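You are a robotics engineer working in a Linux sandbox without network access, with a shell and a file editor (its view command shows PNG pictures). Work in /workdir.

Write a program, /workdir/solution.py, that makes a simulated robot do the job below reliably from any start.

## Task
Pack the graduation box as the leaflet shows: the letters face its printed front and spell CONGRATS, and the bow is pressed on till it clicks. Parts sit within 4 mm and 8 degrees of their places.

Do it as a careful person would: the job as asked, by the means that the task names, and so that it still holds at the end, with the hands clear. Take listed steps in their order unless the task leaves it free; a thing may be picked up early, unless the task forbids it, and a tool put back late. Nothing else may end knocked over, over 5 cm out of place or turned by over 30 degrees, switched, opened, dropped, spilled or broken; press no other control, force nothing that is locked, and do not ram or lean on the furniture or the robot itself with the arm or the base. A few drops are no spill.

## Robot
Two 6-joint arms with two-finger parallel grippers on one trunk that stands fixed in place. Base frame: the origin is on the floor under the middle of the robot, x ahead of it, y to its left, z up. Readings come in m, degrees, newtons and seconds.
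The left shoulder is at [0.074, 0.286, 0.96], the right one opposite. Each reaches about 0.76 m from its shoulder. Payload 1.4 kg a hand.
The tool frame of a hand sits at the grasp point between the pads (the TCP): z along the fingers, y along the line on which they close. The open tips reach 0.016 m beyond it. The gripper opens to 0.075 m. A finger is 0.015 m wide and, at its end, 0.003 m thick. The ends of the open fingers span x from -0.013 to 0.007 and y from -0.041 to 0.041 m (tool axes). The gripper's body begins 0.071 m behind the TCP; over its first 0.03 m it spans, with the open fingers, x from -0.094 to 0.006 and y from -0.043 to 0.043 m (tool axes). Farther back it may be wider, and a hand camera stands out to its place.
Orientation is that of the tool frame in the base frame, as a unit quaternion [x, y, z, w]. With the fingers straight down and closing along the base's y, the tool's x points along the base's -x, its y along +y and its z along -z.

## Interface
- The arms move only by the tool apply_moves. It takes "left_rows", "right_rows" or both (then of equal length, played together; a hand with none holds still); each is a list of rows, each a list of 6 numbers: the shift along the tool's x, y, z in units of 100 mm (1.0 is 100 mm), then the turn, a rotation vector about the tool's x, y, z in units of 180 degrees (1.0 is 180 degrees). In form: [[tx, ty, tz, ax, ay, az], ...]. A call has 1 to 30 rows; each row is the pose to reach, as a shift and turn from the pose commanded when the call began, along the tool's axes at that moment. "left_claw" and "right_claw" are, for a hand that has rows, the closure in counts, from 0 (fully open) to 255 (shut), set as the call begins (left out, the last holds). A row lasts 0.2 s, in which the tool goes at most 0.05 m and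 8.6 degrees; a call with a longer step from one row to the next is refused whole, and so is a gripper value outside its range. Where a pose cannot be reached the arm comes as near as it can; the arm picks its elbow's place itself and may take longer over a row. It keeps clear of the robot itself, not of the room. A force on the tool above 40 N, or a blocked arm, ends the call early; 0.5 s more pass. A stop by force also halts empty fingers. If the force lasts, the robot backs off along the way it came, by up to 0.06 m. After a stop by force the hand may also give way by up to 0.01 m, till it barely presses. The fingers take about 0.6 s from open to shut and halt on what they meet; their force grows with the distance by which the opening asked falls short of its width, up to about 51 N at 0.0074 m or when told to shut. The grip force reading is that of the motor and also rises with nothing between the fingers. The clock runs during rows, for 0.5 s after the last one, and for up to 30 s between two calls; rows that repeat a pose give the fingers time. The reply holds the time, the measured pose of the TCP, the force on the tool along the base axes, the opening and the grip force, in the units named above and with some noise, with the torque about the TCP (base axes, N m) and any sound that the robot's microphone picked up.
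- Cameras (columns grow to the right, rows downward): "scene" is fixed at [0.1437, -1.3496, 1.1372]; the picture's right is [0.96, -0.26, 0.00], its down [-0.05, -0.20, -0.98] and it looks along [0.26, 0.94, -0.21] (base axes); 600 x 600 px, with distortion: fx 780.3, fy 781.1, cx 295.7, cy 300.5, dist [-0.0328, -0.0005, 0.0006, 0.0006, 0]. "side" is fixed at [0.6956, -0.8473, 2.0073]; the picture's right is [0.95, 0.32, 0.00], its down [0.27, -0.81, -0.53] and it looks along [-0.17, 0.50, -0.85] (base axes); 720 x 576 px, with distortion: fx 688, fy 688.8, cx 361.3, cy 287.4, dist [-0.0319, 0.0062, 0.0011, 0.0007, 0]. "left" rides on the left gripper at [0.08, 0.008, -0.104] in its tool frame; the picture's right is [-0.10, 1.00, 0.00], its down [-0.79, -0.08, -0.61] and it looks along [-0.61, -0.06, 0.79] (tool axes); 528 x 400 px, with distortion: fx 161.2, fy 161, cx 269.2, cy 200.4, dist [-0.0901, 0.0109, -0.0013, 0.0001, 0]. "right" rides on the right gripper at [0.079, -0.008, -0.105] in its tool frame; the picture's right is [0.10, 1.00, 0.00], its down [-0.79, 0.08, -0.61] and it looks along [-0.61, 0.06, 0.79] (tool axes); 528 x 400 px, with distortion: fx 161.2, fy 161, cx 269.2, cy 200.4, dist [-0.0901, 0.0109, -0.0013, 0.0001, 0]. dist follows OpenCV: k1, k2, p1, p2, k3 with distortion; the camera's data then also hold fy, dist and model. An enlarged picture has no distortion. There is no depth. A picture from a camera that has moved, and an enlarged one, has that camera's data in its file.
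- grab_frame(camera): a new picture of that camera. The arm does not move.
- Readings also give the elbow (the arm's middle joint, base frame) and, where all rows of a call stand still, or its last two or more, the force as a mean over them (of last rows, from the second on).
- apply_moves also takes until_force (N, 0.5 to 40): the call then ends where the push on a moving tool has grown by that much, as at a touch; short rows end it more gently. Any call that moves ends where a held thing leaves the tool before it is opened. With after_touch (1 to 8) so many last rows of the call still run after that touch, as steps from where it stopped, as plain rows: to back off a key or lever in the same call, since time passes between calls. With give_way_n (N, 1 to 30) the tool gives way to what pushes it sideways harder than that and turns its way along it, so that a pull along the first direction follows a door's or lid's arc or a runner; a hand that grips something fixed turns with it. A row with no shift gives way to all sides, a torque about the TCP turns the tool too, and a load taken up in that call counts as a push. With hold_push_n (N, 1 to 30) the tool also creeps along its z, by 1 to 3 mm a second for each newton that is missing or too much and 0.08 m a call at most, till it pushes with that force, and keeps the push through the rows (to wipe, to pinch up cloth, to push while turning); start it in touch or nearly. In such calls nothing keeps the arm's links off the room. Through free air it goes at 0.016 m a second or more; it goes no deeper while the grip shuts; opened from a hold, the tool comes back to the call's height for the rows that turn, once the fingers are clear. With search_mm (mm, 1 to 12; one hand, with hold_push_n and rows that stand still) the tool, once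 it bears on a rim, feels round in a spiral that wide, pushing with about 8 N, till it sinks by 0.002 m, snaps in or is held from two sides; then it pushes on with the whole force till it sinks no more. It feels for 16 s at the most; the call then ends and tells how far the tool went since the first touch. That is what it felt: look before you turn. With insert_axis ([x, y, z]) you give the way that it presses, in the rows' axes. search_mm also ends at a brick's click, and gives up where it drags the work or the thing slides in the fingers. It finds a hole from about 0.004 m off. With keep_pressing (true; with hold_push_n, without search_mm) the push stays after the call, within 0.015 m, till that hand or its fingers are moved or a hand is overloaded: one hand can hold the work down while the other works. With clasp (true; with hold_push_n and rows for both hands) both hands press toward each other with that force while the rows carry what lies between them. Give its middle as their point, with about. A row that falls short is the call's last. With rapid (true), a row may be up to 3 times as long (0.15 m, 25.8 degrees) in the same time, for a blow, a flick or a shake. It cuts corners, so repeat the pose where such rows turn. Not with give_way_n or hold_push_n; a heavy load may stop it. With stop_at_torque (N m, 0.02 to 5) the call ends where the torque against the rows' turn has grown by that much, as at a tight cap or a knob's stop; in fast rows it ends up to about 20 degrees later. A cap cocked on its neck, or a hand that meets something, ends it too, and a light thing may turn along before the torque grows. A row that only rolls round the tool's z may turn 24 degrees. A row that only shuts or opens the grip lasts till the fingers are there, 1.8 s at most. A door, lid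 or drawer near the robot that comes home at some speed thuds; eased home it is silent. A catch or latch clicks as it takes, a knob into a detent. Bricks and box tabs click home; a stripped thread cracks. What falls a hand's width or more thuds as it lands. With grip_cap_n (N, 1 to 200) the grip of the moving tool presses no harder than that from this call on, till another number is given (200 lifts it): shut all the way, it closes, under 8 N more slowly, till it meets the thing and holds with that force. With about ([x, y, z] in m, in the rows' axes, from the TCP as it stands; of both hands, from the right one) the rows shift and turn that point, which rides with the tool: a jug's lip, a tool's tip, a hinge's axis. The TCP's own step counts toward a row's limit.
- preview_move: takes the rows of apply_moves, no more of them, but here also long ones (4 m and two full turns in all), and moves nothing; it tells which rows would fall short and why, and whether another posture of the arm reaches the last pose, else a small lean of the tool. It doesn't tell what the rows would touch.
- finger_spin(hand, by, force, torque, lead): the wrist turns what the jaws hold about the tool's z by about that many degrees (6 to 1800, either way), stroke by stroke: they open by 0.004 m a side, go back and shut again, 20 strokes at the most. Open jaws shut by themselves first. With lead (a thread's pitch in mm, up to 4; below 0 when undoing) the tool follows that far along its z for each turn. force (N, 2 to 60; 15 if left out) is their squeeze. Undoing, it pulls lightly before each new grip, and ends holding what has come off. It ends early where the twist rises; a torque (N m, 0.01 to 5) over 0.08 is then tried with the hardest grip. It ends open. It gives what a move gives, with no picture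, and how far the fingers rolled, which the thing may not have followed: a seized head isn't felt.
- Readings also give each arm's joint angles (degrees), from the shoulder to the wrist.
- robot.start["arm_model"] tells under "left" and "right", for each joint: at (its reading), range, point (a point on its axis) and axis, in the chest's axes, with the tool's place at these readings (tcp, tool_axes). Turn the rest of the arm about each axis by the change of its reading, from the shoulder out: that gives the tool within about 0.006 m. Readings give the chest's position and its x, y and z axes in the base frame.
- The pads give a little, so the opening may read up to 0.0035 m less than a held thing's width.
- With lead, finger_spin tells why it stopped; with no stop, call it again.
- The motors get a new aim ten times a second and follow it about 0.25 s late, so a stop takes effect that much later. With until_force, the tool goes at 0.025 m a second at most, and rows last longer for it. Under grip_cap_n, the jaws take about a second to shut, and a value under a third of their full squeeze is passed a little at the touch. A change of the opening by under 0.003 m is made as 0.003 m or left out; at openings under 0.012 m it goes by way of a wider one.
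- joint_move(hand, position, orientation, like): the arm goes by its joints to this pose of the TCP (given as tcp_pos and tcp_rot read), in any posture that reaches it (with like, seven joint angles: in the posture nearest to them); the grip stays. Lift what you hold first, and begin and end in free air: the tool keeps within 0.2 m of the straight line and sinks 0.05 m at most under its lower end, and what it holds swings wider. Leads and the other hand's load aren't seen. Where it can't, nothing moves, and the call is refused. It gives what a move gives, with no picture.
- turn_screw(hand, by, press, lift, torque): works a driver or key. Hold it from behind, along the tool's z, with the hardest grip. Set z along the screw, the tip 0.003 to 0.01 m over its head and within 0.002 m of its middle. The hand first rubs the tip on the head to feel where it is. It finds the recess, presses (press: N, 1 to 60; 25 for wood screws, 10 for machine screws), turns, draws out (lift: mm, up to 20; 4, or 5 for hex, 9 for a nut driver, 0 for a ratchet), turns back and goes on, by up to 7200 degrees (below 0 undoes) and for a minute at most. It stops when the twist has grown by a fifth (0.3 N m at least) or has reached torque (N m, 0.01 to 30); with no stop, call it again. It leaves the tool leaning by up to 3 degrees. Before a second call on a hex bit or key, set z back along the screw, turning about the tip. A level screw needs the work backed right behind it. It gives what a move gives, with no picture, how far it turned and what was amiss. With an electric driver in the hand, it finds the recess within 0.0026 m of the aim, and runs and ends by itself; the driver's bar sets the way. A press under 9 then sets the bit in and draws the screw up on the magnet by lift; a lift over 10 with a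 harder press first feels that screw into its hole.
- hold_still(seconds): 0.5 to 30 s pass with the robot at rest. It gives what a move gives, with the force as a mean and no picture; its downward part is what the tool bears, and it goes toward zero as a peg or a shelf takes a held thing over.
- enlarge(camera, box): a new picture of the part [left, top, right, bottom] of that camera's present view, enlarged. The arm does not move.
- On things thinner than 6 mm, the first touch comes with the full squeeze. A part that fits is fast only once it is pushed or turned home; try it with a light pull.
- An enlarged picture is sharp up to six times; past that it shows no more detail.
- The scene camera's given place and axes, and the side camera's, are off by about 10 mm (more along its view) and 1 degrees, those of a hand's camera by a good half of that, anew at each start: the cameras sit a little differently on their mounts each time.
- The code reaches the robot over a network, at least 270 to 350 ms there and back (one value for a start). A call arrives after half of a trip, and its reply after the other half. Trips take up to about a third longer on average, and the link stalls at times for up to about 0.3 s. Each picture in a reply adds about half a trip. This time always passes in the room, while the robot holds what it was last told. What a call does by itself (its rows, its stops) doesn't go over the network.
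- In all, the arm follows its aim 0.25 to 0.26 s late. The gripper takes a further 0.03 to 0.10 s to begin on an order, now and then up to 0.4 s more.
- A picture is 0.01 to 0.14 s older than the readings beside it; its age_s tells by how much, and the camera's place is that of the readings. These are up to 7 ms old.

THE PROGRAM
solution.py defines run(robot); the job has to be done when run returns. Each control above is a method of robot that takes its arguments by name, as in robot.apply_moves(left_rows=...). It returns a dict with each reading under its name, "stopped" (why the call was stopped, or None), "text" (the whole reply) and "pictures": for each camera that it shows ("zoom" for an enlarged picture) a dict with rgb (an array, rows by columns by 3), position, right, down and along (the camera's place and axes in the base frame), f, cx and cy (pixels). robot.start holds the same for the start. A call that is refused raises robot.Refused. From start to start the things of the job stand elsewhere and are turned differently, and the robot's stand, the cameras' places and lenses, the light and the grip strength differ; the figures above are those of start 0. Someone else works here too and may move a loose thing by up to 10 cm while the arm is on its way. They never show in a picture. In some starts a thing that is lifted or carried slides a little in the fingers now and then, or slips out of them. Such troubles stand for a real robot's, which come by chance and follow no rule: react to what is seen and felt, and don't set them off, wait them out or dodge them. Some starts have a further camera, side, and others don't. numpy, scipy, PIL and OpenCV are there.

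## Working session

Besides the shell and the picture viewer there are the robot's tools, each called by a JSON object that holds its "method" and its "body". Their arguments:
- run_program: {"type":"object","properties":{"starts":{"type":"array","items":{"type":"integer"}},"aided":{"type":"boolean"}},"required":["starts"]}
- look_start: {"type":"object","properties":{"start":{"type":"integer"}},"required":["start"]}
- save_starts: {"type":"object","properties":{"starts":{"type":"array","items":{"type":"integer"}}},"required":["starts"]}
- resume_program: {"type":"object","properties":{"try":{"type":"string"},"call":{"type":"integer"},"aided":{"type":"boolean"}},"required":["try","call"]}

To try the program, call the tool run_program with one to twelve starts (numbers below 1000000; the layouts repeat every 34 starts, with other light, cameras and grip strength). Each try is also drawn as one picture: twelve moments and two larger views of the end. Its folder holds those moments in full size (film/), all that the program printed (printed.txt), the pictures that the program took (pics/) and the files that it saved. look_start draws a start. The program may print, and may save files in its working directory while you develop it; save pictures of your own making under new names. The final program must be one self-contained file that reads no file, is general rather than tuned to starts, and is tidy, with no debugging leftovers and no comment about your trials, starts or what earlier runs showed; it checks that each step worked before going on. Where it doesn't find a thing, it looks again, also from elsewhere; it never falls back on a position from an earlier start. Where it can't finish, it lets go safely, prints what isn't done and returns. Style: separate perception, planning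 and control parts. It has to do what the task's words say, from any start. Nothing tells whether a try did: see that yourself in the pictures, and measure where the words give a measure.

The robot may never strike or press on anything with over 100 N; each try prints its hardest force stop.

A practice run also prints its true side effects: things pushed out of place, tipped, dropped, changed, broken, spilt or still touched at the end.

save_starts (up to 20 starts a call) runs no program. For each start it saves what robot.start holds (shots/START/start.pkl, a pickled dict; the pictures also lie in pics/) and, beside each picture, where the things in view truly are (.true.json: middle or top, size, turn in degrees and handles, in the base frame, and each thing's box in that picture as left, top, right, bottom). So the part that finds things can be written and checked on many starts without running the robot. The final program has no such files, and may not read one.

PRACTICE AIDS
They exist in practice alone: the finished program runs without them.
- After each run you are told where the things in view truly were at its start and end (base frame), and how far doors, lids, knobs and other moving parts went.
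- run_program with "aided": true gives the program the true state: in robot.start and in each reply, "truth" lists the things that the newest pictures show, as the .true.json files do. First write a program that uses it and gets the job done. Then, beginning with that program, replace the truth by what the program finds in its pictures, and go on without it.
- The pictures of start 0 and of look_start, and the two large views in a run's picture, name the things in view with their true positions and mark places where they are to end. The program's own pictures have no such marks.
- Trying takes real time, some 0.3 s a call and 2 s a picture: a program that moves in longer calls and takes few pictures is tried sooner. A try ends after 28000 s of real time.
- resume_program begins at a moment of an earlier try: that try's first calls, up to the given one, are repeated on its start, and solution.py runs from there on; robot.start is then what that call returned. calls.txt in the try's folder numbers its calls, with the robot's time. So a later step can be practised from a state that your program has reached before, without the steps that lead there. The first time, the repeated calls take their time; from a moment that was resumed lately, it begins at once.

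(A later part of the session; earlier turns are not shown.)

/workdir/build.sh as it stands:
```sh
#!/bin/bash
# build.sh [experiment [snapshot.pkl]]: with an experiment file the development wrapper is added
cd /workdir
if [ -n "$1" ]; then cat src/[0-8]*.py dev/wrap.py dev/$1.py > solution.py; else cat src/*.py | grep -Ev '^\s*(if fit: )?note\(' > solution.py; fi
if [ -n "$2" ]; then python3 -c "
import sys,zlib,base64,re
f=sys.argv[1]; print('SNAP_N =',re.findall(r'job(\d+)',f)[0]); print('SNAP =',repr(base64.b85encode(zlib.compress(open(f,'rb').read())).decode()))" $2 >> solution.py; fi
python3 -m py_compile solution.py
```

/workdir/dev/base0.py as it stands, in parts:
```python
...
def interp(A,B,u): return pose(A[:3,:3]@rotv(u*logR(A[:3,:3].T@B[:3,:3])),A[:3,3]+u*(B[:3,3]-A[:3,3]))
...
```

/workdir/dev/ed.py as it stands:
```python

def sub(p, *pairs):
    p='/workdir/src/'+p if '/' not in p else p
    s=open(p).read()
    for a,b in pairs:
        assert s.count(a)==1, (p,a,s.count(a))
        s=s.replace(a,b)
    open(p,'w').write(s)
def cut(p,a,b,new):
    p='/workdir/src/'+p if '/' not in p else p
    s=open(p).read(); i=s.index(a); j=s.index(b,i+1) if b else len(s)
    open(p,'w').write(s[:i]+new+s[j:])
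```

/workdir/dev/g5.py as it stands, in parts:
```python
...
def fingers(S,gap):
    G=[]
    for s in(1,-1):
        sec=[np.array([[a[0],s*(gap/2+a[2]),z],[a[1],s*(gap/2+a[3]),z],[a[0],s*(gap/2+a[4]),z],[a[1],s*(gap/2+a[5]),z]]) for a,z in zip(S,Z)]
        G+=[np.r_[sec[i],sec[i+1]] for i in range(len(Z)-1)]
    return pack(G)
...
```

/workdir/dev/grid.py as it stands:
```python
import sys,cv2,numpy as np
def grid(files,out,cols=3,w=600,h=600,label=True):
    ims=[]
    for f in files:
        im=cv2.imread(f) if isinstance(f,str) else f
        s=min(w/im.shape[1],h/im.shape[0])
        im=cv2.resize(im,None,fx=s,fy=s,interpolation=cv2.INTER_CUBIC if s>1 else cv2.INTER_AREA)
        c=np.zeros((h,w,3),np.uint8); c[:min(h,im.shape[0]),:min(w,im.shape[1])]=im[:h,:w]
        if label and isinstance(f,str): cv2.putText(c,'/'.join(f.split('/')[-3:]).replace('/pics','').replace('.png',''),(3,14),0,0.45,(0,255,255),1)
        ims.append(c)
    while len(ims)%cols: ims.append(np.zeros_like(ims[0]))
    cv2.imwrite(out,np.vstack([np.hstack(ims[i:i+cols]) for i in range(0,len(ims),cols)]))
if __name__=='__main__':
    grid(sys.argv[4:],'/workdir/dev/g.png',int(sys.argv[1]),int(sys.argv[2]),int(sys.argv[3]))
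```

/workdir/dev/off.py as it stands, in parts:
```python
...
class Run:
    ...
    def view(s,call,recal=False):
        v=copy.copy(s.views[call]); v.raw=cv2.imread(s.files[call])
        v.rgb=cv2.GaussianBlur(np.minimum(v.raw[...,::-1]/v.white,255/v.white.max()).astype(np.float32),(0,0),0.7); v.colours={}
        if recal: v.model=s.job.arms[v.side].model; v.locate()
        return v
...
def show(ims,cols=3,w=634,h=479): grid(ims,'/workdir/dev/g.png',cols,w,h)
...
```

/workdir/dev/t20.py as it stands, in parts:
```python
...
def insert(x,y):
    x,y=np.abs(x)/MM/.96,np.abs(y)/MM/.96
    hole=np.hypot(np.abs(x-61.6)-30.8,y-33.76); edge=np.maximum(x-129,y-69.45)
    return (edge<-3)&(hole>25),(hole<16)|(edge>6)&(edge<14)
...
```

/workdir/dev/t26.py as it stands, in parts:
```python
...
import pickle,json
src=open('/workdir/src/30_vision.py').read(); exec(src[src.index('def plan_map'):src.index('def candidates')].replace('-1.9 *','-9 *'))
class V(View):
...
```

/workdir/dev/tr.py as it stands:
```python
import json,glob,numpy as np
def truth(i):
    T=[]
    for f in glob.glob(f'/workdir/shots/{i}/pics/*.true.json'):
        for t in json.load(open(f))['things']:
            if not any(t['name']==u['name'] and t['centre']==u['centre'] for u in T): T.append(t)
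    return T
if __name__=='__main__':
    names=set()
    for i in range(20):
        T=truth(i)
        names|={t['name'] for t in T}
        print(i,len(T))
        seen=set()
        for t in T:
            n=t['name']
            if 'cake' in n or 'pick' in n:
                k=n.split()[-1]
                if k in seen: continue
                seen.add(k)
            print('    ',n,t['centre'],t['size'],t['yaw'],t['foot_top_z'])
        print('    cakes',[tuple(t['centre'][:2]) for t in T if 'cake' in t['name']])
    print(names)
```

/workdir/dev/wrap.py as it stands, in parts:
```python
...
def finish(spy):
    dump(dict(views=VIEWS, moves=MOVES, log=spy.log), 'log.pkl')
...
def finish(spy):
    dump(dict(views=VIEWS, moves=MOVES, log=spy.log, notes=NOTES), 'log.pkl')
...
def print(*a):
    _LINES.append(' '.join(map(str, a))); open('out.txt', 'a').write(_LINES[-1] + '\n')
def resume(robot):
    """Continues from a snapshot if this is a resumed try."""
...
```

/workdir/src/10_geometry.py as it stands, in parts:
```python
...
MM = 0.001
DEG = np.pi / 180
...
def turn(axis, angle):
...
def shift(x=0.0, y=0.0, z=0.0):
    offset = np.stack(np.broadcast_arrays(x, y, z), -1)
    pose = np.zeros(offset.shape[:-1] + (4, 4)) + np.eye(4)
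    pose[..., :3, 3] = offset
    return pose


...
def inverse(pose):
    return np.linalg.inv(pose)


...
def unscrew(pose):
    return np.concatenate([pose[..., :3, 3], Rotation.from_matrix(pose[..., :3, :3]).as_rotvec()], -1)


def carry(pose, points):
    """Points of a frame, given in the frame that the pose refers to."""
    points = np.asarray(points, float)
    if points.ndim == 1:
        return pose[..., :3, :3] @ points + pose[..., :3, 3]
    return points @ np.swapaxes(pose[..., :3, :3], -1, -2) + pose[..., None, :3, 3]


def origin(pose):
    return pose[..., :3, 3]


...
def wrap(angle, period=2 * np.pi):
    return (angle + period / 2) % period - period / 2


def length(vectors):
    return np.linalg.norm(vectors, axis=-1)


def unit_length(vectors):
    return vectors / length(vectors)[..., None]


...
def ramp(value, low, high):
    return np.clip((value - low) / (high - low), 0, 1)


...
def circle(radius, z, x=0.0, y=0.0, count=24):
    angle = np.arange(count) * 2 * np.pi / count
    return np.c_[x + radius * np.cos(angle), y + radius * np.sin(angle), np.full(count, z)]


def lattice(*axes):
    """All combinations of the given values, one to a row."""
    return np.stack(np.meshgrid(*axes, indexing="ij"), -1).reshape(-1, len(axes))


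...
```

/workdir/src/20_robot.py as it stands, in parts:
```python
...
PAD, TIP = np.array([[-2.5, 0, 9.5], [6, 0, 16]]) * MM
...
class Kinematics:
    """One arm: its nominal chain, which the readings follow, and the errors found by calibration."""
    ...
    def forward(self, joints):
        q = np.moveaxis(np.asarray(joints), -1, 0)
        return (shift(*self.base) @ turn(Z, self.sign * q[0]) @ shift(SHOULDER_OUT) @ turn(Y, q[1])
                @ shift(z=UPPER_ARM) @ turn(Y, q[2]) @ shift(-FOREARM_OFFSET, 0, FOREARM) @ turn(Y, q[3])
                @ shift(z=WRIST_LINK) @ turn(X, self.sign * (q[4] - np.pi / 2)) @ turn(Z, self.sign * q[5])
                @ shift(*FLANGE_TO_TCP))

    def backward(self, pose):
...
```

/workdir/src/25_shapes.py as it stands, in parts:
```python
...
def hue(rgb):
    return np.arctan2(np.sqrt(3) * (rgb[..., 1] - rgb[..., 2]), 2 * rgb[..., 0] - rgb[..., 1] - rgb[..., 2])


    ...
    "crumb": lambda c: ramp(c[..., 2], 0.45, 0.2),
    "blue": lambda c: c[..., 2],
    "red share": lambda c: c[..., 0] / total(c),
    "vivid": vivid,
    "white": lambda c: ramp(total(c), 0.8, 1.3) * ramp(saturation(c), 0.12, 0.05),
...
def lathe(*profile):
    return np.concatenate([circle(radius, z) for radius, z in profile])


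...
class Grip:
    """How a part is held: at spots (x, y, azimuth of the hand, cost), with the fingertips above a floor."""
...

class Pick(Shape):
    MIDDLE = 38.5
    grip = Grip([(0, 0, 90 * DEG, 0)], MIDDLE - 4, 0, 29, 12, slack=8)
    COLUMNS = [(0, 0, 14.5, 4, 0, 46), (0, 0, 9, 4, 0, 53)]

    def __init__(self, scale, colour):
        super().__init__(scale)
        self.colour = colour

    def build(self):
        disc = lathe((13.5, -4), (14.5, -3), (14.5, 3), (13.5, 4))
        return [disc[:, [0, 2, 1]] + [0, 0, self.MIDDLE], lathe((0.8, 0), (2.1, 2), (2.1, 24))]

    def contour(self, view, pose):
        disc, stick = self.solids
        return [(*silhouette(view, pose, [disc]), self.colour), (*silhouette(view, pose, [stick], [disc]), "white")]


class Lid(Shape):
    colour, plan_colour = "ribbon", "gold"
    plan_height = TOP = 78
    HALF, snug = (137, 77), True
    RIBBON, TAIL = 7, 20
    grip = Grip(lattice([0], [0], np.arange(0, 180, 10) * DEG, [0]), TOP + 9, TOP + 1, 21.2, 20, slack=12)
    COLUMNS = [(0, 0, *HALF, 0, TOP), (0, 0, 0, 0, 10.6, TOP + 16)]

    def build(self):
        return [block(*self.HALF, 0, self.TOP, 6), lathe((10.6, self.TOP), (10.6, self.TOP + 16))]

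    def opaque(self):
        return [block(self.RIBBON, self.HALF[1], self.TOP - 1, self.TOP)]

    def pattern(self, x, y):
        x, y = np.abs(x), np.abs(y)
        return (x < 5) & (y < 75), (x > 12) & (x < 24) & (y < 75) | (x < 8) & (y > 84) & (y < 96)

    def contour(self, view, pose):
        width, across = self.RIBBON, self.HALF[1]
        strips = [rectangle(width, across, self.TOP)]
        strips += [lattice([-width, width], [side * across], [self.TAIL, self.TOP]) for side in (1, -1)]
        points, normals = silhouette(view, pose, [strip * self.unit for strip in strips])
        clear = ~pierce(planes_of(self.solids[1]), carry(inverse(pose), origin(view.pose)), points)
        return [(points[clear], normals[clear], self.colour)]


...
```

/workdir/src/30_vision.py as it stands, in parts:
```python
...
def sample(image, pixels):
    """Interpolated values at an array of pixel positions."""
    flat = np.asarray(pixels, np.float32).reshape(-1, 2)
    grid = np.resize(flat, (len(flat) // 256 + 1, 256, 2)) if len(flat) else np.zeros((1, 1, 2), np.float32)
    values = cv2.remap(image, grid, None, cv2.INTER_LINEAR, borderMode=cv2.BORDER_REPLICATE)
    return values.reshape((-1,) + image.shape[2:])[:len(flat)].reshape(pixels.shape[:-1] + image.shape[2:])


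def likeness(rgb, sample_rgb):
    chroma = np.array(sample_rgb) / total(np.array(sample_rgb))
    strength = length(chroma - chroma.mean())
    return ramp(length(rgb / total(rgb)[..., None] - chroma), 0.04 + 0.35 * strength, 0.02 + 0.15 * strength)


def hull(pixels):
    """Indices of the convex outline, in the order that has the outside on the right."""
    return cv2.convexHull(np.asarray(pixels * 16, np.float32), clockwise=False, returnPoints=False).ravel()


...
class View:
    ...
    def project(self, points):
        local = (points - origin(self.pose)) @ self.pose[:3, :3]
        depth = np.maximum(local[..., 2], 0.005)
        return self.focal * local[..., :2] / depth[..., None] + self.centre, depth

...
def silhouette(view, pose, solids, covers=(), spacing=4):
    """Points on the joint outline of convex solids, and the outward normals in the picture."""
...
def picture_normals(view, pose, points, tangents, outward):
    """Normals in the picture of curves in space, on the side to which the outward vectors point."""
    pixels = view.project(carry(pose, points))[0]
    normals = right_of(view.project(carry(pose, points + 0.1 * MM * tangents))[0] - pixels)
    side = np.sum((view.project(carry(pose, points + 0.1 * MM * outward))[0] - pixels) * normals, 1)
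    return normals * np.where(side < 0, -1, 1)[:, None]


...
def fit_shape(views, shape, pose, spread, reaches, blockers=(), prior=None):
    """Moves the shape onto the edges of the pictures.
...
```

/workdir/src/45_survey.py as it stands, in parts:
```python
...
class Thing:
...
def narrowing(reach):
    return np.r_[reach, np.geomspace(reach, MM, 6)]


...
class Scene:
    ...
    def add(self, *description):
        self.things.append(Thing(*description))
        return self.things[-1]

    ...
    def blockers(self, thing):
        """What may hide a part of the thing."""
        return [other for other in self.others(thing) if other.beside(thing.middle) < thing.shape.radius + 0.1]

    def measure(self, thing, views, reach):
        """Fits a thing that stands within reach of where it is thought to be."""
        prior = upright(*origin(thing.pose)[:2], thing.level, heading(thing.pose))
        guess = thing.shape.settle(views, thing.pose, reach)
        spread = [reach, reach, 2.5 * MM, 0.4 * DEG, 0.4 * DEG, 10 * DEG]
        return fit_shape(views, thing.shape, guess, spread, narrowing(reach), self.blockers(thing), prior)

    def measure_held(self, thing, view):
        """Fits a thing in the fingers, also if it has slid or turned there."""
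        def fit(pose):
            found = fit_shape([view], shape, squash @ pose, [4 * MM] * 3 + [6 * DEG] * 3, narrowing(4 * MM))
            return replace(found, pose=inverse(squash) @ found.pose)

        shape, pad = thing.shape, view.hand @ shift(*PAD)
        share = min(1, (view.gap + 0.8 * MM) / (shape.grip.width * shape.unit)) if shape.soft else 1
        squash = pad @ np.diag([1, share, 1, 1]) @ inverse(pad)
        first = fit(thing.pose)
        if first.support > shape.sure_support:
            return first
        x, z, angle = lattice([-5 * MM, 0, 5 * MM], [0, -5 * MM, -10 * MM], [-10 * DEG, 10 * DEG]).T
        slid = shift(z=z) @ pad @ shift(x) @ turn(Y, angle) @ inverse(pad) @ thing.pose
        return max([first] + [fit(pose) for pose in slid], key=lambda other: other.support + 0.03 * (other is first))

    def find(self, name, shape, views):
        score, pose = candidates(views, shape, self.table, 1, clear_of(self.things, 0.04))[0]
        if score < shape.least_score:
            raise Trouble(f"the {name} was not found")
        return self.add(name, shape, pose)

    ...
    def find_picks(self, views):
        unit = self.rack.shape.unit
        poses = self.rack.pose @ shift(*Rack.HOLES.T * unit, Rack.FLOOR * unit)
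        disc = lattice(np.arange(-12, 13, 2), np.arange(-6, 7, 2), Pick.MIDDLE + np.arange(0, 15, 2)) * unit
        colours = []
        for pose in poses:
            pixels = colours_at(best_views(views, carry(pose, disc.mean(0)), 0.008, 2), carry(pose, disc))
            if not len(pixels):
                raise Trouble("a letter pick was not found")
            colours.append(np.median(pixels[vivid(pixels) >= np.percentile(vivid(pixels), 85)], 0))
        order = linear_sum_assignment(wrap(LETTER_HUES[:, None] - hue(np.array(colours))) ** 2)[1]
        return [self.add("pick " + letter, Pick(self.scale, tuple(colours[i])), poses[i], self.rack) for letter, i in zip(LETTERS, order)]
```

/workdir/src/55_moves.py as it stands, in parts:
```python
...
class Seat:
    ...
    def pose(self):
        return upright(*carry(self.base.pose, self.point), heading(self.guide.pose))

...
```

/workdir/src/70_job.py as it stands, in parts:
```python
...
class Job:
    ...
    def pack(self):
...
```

View /workdir/dev/g.png

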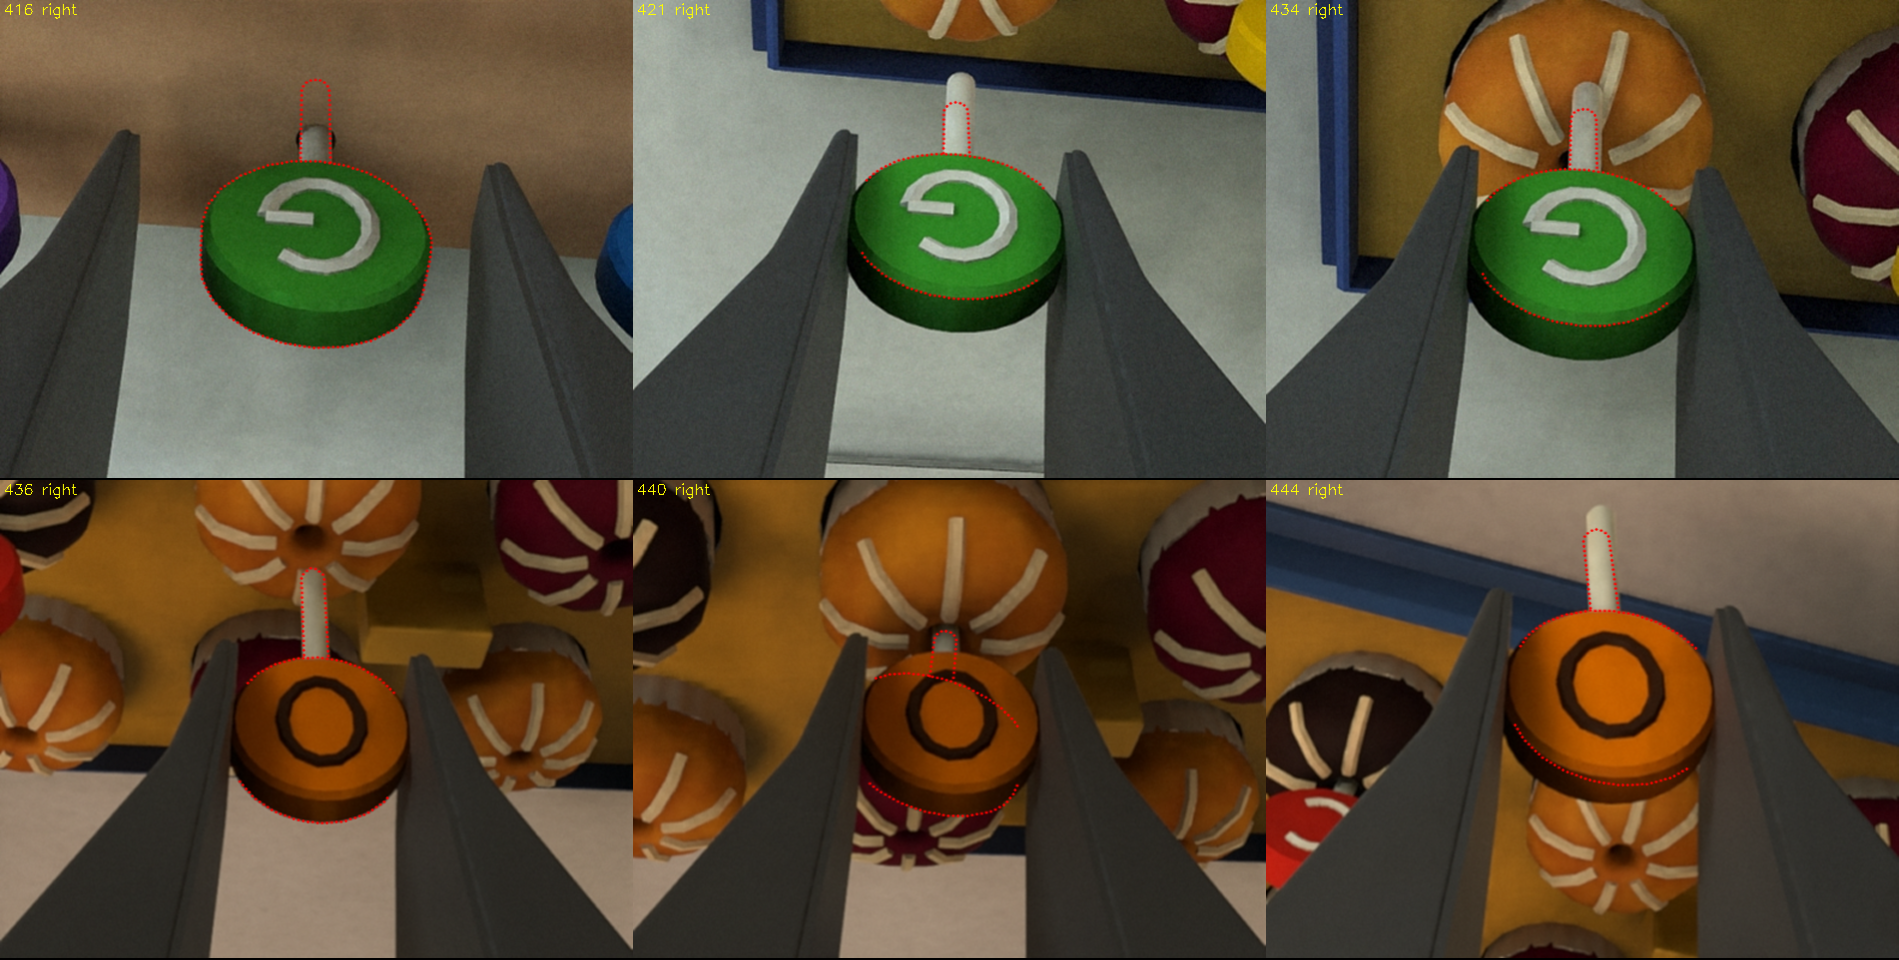

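```bash
cd /workdir/dev && cat > t52.py <<'E'
from off import *
def like2(rgb,s):
    s=np.array(s); sat=lambda c:(c.max(-1)-c.min(-1))/(c.max(-1)+0.02)
    return ramp(np.abs(wrap(hue(rgb)-hue(s))),(0.16+0.012/(rgb.max(-1)+.01)),0.07)*ramp(sat(rgb)/sat(s),0.45,0.7)
ims=[]
for n,st,cs in ((31,12,[421,434,346,396]),(31,2,[440,444,406])):
    R=Run(n,st); done=set()
    for N in R.notes:
        if N['kind']=='hold' and 'pick' in N['name'] and (N['name'] not in done or N['calls'][0] in cs):
            done.add(N['name'])
            v=R.view(N['calls'][0]); c=N['shape'].colour
            a=likeness(v.rgb,c); b=like2(v.rgb,c); f=lambda m:cv2.cvtColor((m*255).astype(np.uint8),cv2.COLOR_GRAY2BGR)
            ims.append(np.hstack([x[40:330,150:380] for x in (v.raw,f(a),f(b))]))
            if N['calls'][0] in (421,444):
                print(np.array(c))
                for y in range(235,290,6): p=v.rgb[y,270]; print(y,p,round(hue(p)/DEG))
show(ims[:9],3,620,260)
E
python3 t52.py
```

```text
[0.35  0.694 0.266]
235 [0.32  0.816 0.247] 113
241 [0.286 0.751 0.22 ] 113
247 [0.267 0.685 0.228] 116
253 [0.145 0.377 0.101] 111
259 [0.139 0.355 0.09 ] 110
265 [0.113 0.307 0.071] 110
271 [0.113 0.305 0.073] 111
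277 [0.588 0.65  0.579] 113
283 [1.026 1.016 1.006] 29
289 [1.027 1.029 1.015] 67
[1.113 0.606 0.03 ]
235 [1.328 0.742 0.032] 33
241 [1.163 0.621 0.039] 31
247 [0.634 0.283 0.002] 26
253 [0.511 0.24  0.   ] 28
259 [0.443 0.198 0.005] 26
265 [0.354 0.158 0.003] 26
271 [1.098 0.948 0.695] 38
277 [1.267 1.166 0.935] 43
283 [1.391 1.297 1.082] 43
289 [1.304 1.112 0.83 ] 36
```

View /workdir/dev/g.png

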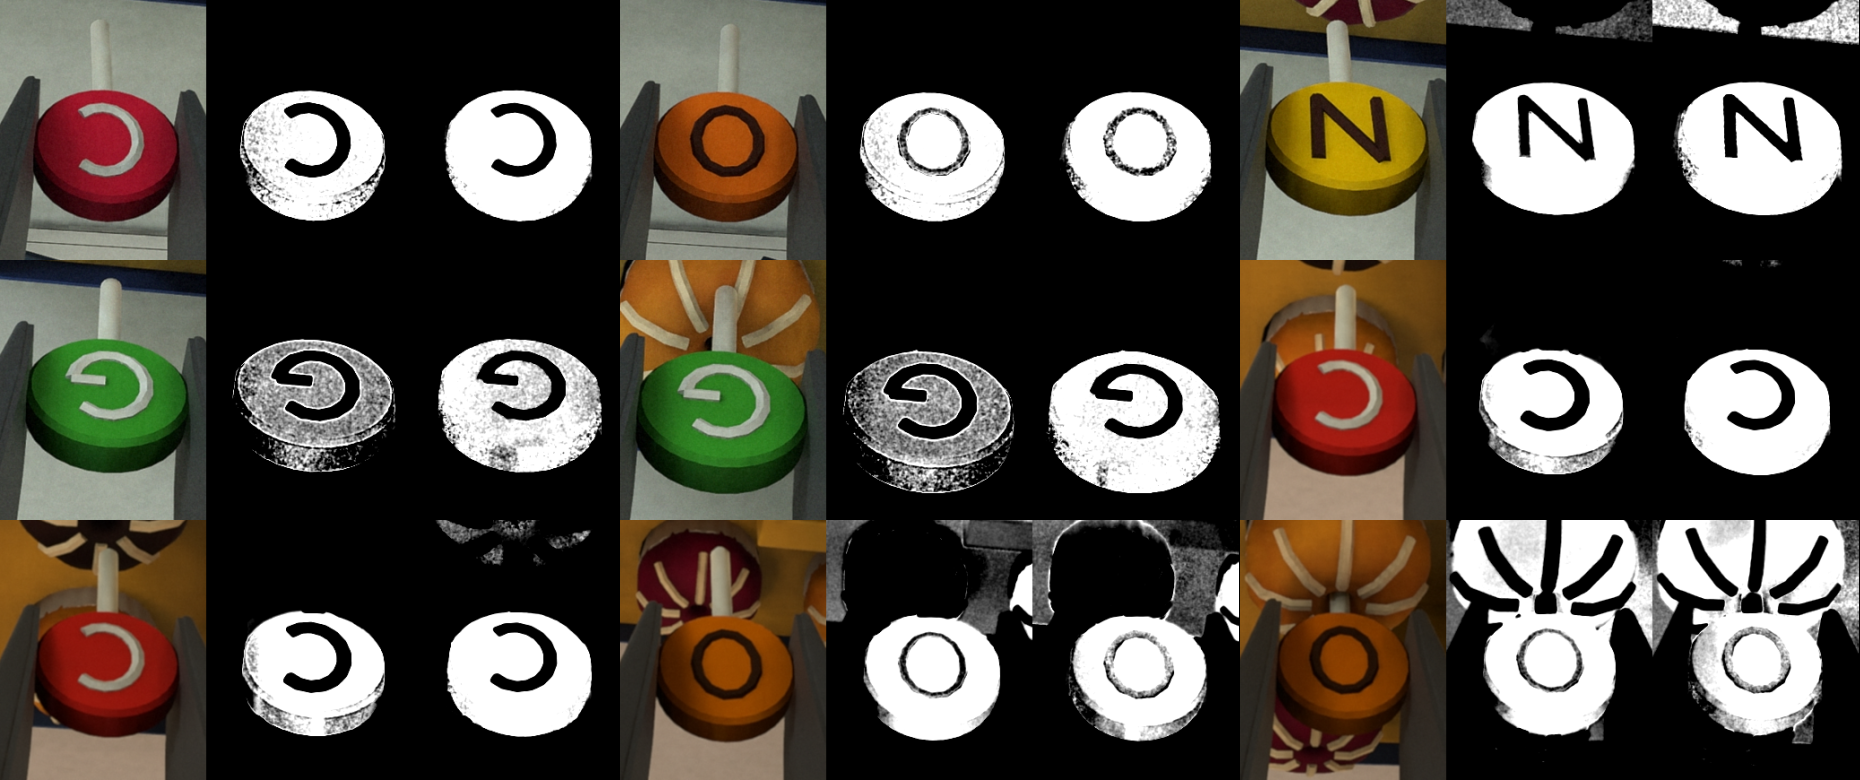

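```bash
cd /workdir/dev && cat > t53.py <<'E'
from off import *
ims=[]
for n,st in ((31,12),(31,2)):
    R=Run(n,st); cnt={}
    for N in R.notes:
        if N['kind']=='locate' and N['name'] in('pick O','pick N'):
            cnt[N['name']]=cnt.get(N['name'],0)+1
            if cnt[N['name']]!=3: continue
            v=R.view(N['calls'][0]); p=N['fit'].pose; u=N['shape'].unit
            p=p@turn(Z,np.pi*(carry(inverse(p),origin(v.pose))[1]>0))
            s=np.arange(-15,15,.05); g=lattice(s,[-4.2],38.5-s)*u
            im=sample(v.raw,v.project(carry(p,g))[0]).reshape(600,600,3).transpose(1,0,2).copy()
            for k in range(-14,15,2): cv2.line(im,(300+20*k,0),(300+20*k,600),(255,255,255) if k%10==0 else (200,100,0),1); cv2.line(im,(0,300+20*k),(600,300+20*k),(255,255,255) if k%10==0 else (200,100,0),1)
            ims.append(im)
show(ims,3,600,600)
E
python3 t53.py
```

```text
(no output)
```

View /workdir/dev/g.png

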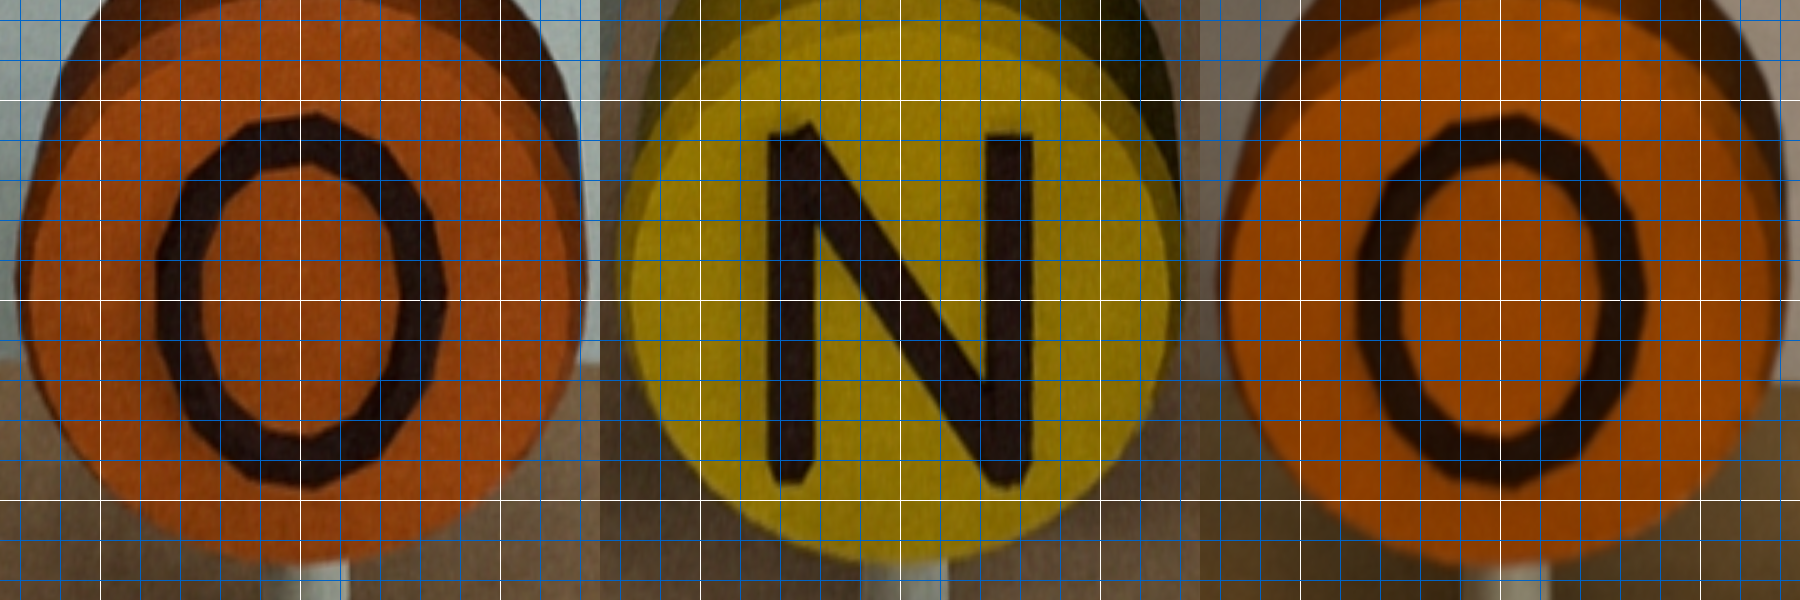

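```bash
cd /workdir/dev && python3 - <<'E'
from ed import *
cut('25_shapes.py','class Pick(Shape):','class Lid(Shape):','''class Pick(Shape):
    MIDDLE, STROKE = 38.5, 2.3
    grip, least_support = Grip([(0, 0, 90 * DEG, 0)], MIDDLE - 4, 0, 29, 12, slack=8), 0.4
    COLUMNS = [(0, 0, 14.5, 4, 0, 46), (0, 0, 9, 4, 0, 53)]
    # The discs with dark letters have the colours of the cakes and the insert, so their outline is not enough.
    DARK_LETTERS = {"O": circle(1, 0)[np.arange(-1, 24), :2] * [6, 8.1],
                    "N": np.concatenate([np.linspace(a, b, 9, endpoint=False) for a, b in
                                         itertools.pairwise(lattice([-5.45, 5.45], [-8.2, 8.2]))])}

    def __init__(self, scale, letter, colour):
        super().__init__(scale)
        self.letter, self.colour = letter, colour

    def build(self):
        disc = lathe((13.5, -4), (14.5, -3), (14.5, 3), (13.5, 4))
        return [disc[:, [0, 2, 1]] + [0, 0, self.MIDDLE], lathe((0.8, 0), (2.1, 2), (2.1, 24))]

    def contour(self, view, pose):
        disc, stick = self.solids
        edges = [(*silhouette(view, pose, [disc]), self.colour), (*silhouette(view, pose, [stick], [disc]), "white")]
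        facing = unit_length(carry(inverse(pose), origin(view.pose)) - disc.mean(0))[1]
        if self.letter in self.DARK_LETTERS and abs(facing) > 0.3:
            line = np.insert(self.DARK_LETTERS[self.letter], 1, -4.2, 1) + [0, 0, self.MIDDLE]
            line = carry(turn(Z, np.pi * (facing > 0)), line * self.unit)
            along = unit_length(np.diff(line, axis=0))
            for side in (1, -1):
                across = np.cross(along, [0, side, 0])
                rim = (line[1:] + line[:-1]) / 2 + across * self.STROKE / 2 * self.unit
                edges.append((rim, picture_normals(view, pose, rim, along, across), "ink"))
        return edges


''')
sub('25_shapes.py',('''    "blue": lambda c: c[..., 2],\n''','''    "blue": lambda c: c[..., 2],\n    "ink": lambda c: -0.7 * np.log(c[..., 0] + 0.05),\n'''))
cut('30_vision.py','def likeness(','def hull(','''def likeness(rgb, wanted):
    """The same hue, also in the shade. Warm hues lie close together and are told apart more finely."""
    wanted = np.array(wanted)
    tolerance = np.interp(abs(wrap(hue(wanted) - 20 * DEG)), [30 * DEG, 90 * DEG], [4 * DEG, 14 * DEG])
    same = ramp(np.abs(wrap(hue(rgb) - hue(wanted))), tolerance + 5 * DEG + 0.012 / (rgb.max(-1) + 0.01), tolerance)
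    return same * ramp(np.ptp(rgb, axis=-1) / (rgb.max(-1) + 0.02) * wanted.max() / np.ptp(wanted), 0.45, 0.7)


''')
sub('45_survey.py',("Pick(self.scale, tuple(colours[i]))","Pick(self.scale, letter, tuple(colours[i]))"))
cut('45_survey.py','    def measure_held(','    def find(self','''    def measure_held(self, thing, view):
        """Fits a thing in the fingers. It has slid or turned there only if that fits clearly better."""
        def fit(pose, reach):
            found = fit_shape([view], shape, squash @ pose, [reach] * 3 + [reach / 0.04] * 3, narrowing(reach), self.blockers(thing))
            return replace(found, pose=inverse(squash) @ found.pose)

        def merit(found):
            return found.support - length(origin(found.pose @ inverse(thing.pose) @ pad) - origin(pad)) / 0.06

        shape, pad = thing.shape, view.hand @ shift(*PAD)
        share = min(1, (view.gap + 0.8 * MM) / (shape.grip.width * shape.unit)) if shape.soft else 1
        squash = pad @ np.diag([1, share, 1, 1]) @ inverse(pad)
        first = fit(thing.pose, 2 * MM)
        if first.support > shape.sure_support:
            return first
        x, z, angle = lattice([-5 * MM, 0, 5 * MM], [0, -5 * MM, -10 * MM], [-10 * DEG, 10 * DEG]).T
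        slid = max((fit(pose, 4 * MM) for pose in shift(z=z) @ pad @ shift(x) @ turn(Y, angle) @ inverse(pad) @ thing.pose), key=merit)
        return slid if merit(slid) > merit(first) + 0.1 else first

''')
E
cat > t54.py <<'E'
# refit the noted holds / pick locates with the present code
from off import *
R=Run(int(sys.argv[1]),int(sys.argv[2])); f=lambda v:' '.join('%5.1f'%x for x in v)
def renew(sh,name): return Pick(sh.unit/MM,name[-1],sh.colour) if isinstance(sh,Pick) else type(sh)(sh.unit/MM)
for N in R.notes:
    if N['kind'] in sys.argv[3].split(',') and any(k in N['name'] for k in sys.argv[4].split(',')) and (len(sys.argv)<6 or str(N['calls'][0]) in sys.argv[5:]):
        v=R.view(N['calls'][0]); th=Thing(N['name'],renew(N['shape'],N['name']),N['before']); S=object.__new__(Scene); S.things=[th]+[Thing('b',renew(s,'C'),p) for s,p in N['blockers']]
        F=S.measure_held(th,v) if N['kind']=='hold' else S.measure(th,[v],7*MM)
        d=unscrew(F.pose@inverse(th.pose)); d[:3]=origin(F.pose)-origin(th.pose); t=N['truth']
        print(N['calls'],N['kind'],N['name'],'sup %.2f -> %.2f n %d'%(N['fit'].support,F.support,F.points),f(d[:3]/MM),'|',f(d[3:]/DEG),'|',t and f((carry(F.pose,[0,0,th.shape.height/2])-t['centre'])/MM))
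E
python3 t54.py 31 12 hold,locate "pick G,pick O" 376 375 379 382 416 421; python3 t54.py 31 2 hold,locate "pick O" 421 427 432 440; python3 t54.py 29 12 hold cake 122 128 132
cat > t55.py <<'E'
from off import *
for n,st in ((31,12),(31,2)):
  R=Run(n,st); L={e[0]:e[3] for e in R.log}
  for side in ('left','right'):
    K=Kinematics(side,[0,0,.96]); A=[];B=[]
    for m in R.moves:
        if m['side']!=side: continue
        r=L[m['call']]; p=shift(*r[side+'_tcp_pos']); p[:3,:3]=Rotation.from_quat(r[side+'_tcp_rot']).as_matrix(); q=K.backward(p)
        th=K.forward(q+1e-4*np.eye(6)); J=np.c_[origin(th)-origin(K.forward(q)),unscrew(th@inverse(K.forward(q)))[:,3:]]/1e-4
        A.append(m['cmd']-q); B.append(J@np.r_[r[side+'_force'],r[side+'_moment']])
    A=np.array(A);B=np.array(B); print(side,[('%.1f'%np.polyfit(A[:,j],B[:,j],1)[0],'%.2f'%np.corrcoef(A[:,j],B[:,j])[0,1]) for j in range(6)])
print([k for k in r if 'left' not in k])
E
python3 t55.py
```

```text
[375] hold pick O sup 0.89 -> 0.92 n 165  -0.4   0.0  -0.3 |   0.0   1.1   0.1 |  -0.1  -0.5  -1.6
[379] hold pick O sup 0.54 -> 0.82 n 124   0.1  -0.0   0.7 |  -0.1  -1.5   0.4 |  -0.3   0.2  -1.3
[382] locate pick O sup 0.72 -> 0.84 n 170   0.5  -1.0   0.9 |  -0.0  -0.0   0.3 |  -0.3  -0.8  -1.3
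[416] locate pick G sup 0.95 -> 0.98 n 147  -0.5  -0.4   0.1 |  -0.4   0.1   0.0 |  -1.9  -1.2  -0.1
[421] hold pick G sup 0.74 -> 0.77 n 120  -0.3   0.6  -1.1 |   0.6   1.5  -0.1 |  -0.2  -0.5  -2.2
[421] locate pick O sup 1.00 -> 1.00 n 141  -3.5   2.1   0.7 |  -0.1  -0.0  -0.2 |   0.6   0.1  -0.6
[427] locate pick O sup 0.95 -> 0.97 n 190  -0.5  -0.0  -0.1 |  -0.4   0.2  -0.3 |   0.0  -0.1  -0.8
[432] hold pick O sup 0.93 -> 0.94 n 162  -0.7  -1.5  -0.0 |  -2.5   1.7   0.7 |   0.8  -0.1  -2.9
[440] hold pick O sup 0.54 -> 0.79 n 122  -0.4  -0.4   1.1 |  -0.3  -1.7   1.4 |   0.1  -0.4  -2.2
[122] hold chocolate cake sup 0.68 -> 0.87 n 163   0.9   0.7  -1.6 |   0.5   0.1  -0.7 |   3.3   0.2  -2.9
[128] hold chocolate cake sup 0.06 -> 0.77 n 182  -7.7   5.4 -15.3 |  -0.2  -0.8  -5.6 |   5.0   7.2   1.9
[132] hold chocolate cake sup 0.11 -> 0.73 n 166  -5.6   4.2 -10.3 |  -0.4   1.2  -5.5 |   4.8   7.4   0.9
left [('-15.4', '-0.35'), ('-3.6', '-0.19'), ('-27.1', '-0.81'), ('4.2', '0.22'), ('-0.2', '-0.03'), ('-1.8', '-0.47')]
right [('-12.5', '-0.41'), ('-6.1', '-0.36'), ('-18.4', '-0.65'), ('3.3', '0.19'), ('1.1', '0.16'), ('-2.2', '-0.58')]
left [('-14.9', '-0.41'), ('-9.0', '-0.47'), ('-22.5', '-0.68'), ('4.0', '0.18'), ('0.4', '0.07'), ('-2.6', '-0.64')]
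right [('-16.9', '-0.37'), ('-2.0', '-0.15'), ('-24.5', '-0.73'), ('7.3', '0.27'), ('-0.8', '-0.15'), ('-2.7', '-0.63')]
['stopped', 'text', 'clock', 'right_tcp_pos', 'right_tcp_rot', 'right_force', 'right_moment', 'right_finger_gap', 'right_gripper_force', 'right_joint angles', 'right_elbow', "right joints allow a turn about the tool's z of", 'chest position', 'chest axes', 'truth']
```

```bash
cd /workdir && cat > dev/x7.py <<'E'
def run(robot):
    import traceback
    spy, job = resume(robot)
    try: job.pack()
    except Trouble as e: _b.print('TROUBLE', e)
    except Exception as e: print(traceback.format_exc()); _b.print('CRASH', repr(e)[:100])
    finally: finish(spy)
E
./build.sh x7
```

```text
(no output)
```

{"method": "run_program", "body": {"starts": [46,0], "aided": true}}

```text
start 46: the program ran to its end; ended at 1151 s after 619 calls; force stops 0; side effects: none; picture: runs/032_start46/film.png
truly, at the start (base frame, m): graduation gift box middle [0.423, -0.09, 0.752], turned -93.0 degrees; card insert middle [0.598, -0.406, 0.757], turned -8.0 degrees; chocolate bite cake middle [0.313, 0.147, 0.76], turned -104.0 degrees; lemon bite cake middle [0.283, 0.466, 0.76], turned 104.0 degrees; red velvet bite cake middle [0.226, -0.186, 0.76], turned 102.0 degrees; lemon bite cake middle [0.288, 0.065, 0.76], turned 174.0 degrees; lemon bite cake middle [0.242, 0.283, 0.76], turned 19.0 degrees; red velvet bite cake middle [0.276, 0.354, 0.76], turned -10.0 degrees; lemon bite cake middle [0.559, -0.056, 0.76], turned 84.0 degrees; chocolate bite cake middle [0.386, 0.393, 0.76], turned 8.0 degrees; red letter pick middle [0.266, -0.42, 0.772], turned -118.0 degrees; orange letter pick middle [0.289, -0.491, 0.772], turned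 -118.0 degrees; yellow letter pick middle [0.314, -0.329, 0.772], turned -118.0 degrees; green letter pick middle [0.338, -0.4, 0.772], turned -118.0 degrees; teal letter pick middle [0.242, -0.466, 0.772], turned -118.0 degrees; blue letter pick middle [0.362, -0.354, 0.772], turned -118.0 degrees
truly, at the end (base frame, m): graduation gift box middle [0.423, -0.09, 0.752], turned -93.0 degrees; card insert middle [0.422, -0.089, 0.761], turned 86.0 degrees; chocolate bite cake middle [0.381, -0.18, 0.764], turned -130.0 degrees; lemon bite cake middle [0.394, 0.005, 0.764], turned 16.0 degrees; red velvet bite cake middle [0.454, -0.123, 0.764], turned 64.0 degrees; lemon bite cake middle [0.458, -0.062, 0.764], turned 153.0 degrees; lemon bite cake middle [0.386, -0.119, 0.764], turned 82.0 degrees; red velvet bite cake middle [0.389, -0.057, 0.764], turned -104.0 degrees; lemon bite cake middle [0.449, -0.185, 0.764], turned 94.0 degrees; chocolate bite cake middle [0.461, 0.0, 0.764], turned -67.0 degrees; red letter pick middle [0.459, 0.0, 0.791], turned -94.0 degrees; orange letter pick middle [0.457, -0.063, 0.791], turned -93.0 degrees; yellow letter pick middle [0.453, -0.123, 0.791], turned -94.0 degrees; green letter pick middle [0.449, -0.185, 0.791], turned -93.0 degrees; teal letter pick middle [0.392, 0.004, 0.791], turned -93.0 degrees; blue letter pick middle [0.389, -0.057, 0.791], turned -93.0 degrees
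[95] stopped in row 7 (right hand): the held thing left the tool; the commanded pose is now the; [95] lost insert; [190] lost lemon cake; [589] lost lid; [593] lost lid; [597] lost lid; [601] lost lid; [605] lost lid; [609] lost lid; [613] lost lid; [617] lost lid; TROUBLE a step kept failing

start 0: the program crashed; ended at 179 s after 84 calls; force stops 0; side effects: none; picture: runs/032_start0/film.png
truly, at the start (base frame, m): graduation gift box middle [0.523, -0.017, 0.749], turned -85.0 degrees; card insert middle [0.718, -0.397, 0.754], turned 85.0 degrees; chocolate bite cake middle [0.323, 0.253, 0.757], turned 151.0 degrees; lemon bite cake middle [0.353, 0.413, 0.757], turned -170.0 degrees; red velvet bite cake middle [0.346, 0.071, 0.757], turned 27.0 degrees; lemon bite cake middle [0.671, 0.026, 0.757], turned -50.0 degrees; lemon bite cake middle [0.667, 0.211, 0.757], turned -75.0 degrees; red velvet bite cake middle [0.466, 0.184, 0.757], turned 36.0 degrees; lemon bite cake middle [0.391, -0.103, 0.757], turned 171.0 degrees; chocolate bite cake middle [0.386, 0.16, 0.757], turned 86.0 degrees; red letter pick middle [0.439, -0.376, 0.768], turned -81.0 degrees; orange letter pick middle [0.5, -0.418, 0.768], turned -81.0 degrees; yellow letter pick middle [0.423, -0.274, 0.768], turned -81.0 degrees; green letter pick middle [0.484, -0.316, 0.768], turned -81.0 degrees; teal letter pick middle [0.447, -0.427, 0.768], turned -81.0 degrees; blue letter pick middle [0.475, -0.266, 0.768], turned -81.0 degrees
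truly, at the end (base frame, m): graduation gift box middle [0.523, -0.017, 0.749], turned -85.0 degrees; card insert middle [0.718, -0.397, 0.754], turned 85.0 degrees; chocolate bite cake middle [0.323, 0.253, 0.757], turned 151.0 degrees; lemon bite cake middle [0.353, 0.413, 0.757], turned -170.0 degrees; red velvet bite cake middle [0.346, 0.071, 0.757], turned 27.0 degrees; lemon bite cake middle [0.671, 0.026, 0.757], turned -50.0 degrees; lemon bite cake middle [0.667, 0.211, 0.757], turned -75.0 degrees; red velvet bite cake middle [0.466, 0.184, 0.757], turned 36.0 degrees; lemon bite cake middle [0.391, -0.103, 0.757], turned 171.0 degrees; chocolate bite cake middle [0.386, 0.16, 0.757], turned 86.0 degrees; red letter pick middle [0.439, -0.376, 0.768], turned -81.0 degrees; orange letter pick middle [0.5, -0.418, 0.768], turned -81.0 degrees; yellow letter pick middle [0.423, -0.274, 0.768], turned -81.0 degrees; green letter pick middle [0.484, -0.316, 0.768], turned -81.0 degrees; teal letter pick middle [0.447, -0.427, 0.768], turned -81.0 degrees; blue letter pick middle [0.475, -0.266, 0.768], turned -81.0 degrees
Traceback (most recent call last):
  File "solution.py", line 2065, in run
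    spy, job = resume(robot)
               ~~~~~~^^^^^^^
  File "solution.py", line 2061, in resume
    job = _b._JOB = Job(spy); job.calibrate(); snapshot(spy, job)
                              ~~~~~~~~~~~~~^^
  File "solution.py", line 1884, in calibrate
    self.scene = Scene(self.views, box, calibration.scale, self.robot.start["chest position"])
                 ~~~~~^^^^^^^^^^^^^^^^^^^^^^^^^^^^^^^^^^^^^^^^^^^^^^^^^^^^^^^^^^^^^^^^^^^^^^^^
  File "solution.py", line 1091, in __init__
    self.cakes, self.bow = self.find_round_things(views)
                           ~~~~~~~~~~~~~~~~~~~~~~^^^^^^^
  File "solution.py", line 1187, in find_round_things
    raise Trouble("a cake or the bow was not found")
<run_path>.Trouble: a cake or the bow was not found
```

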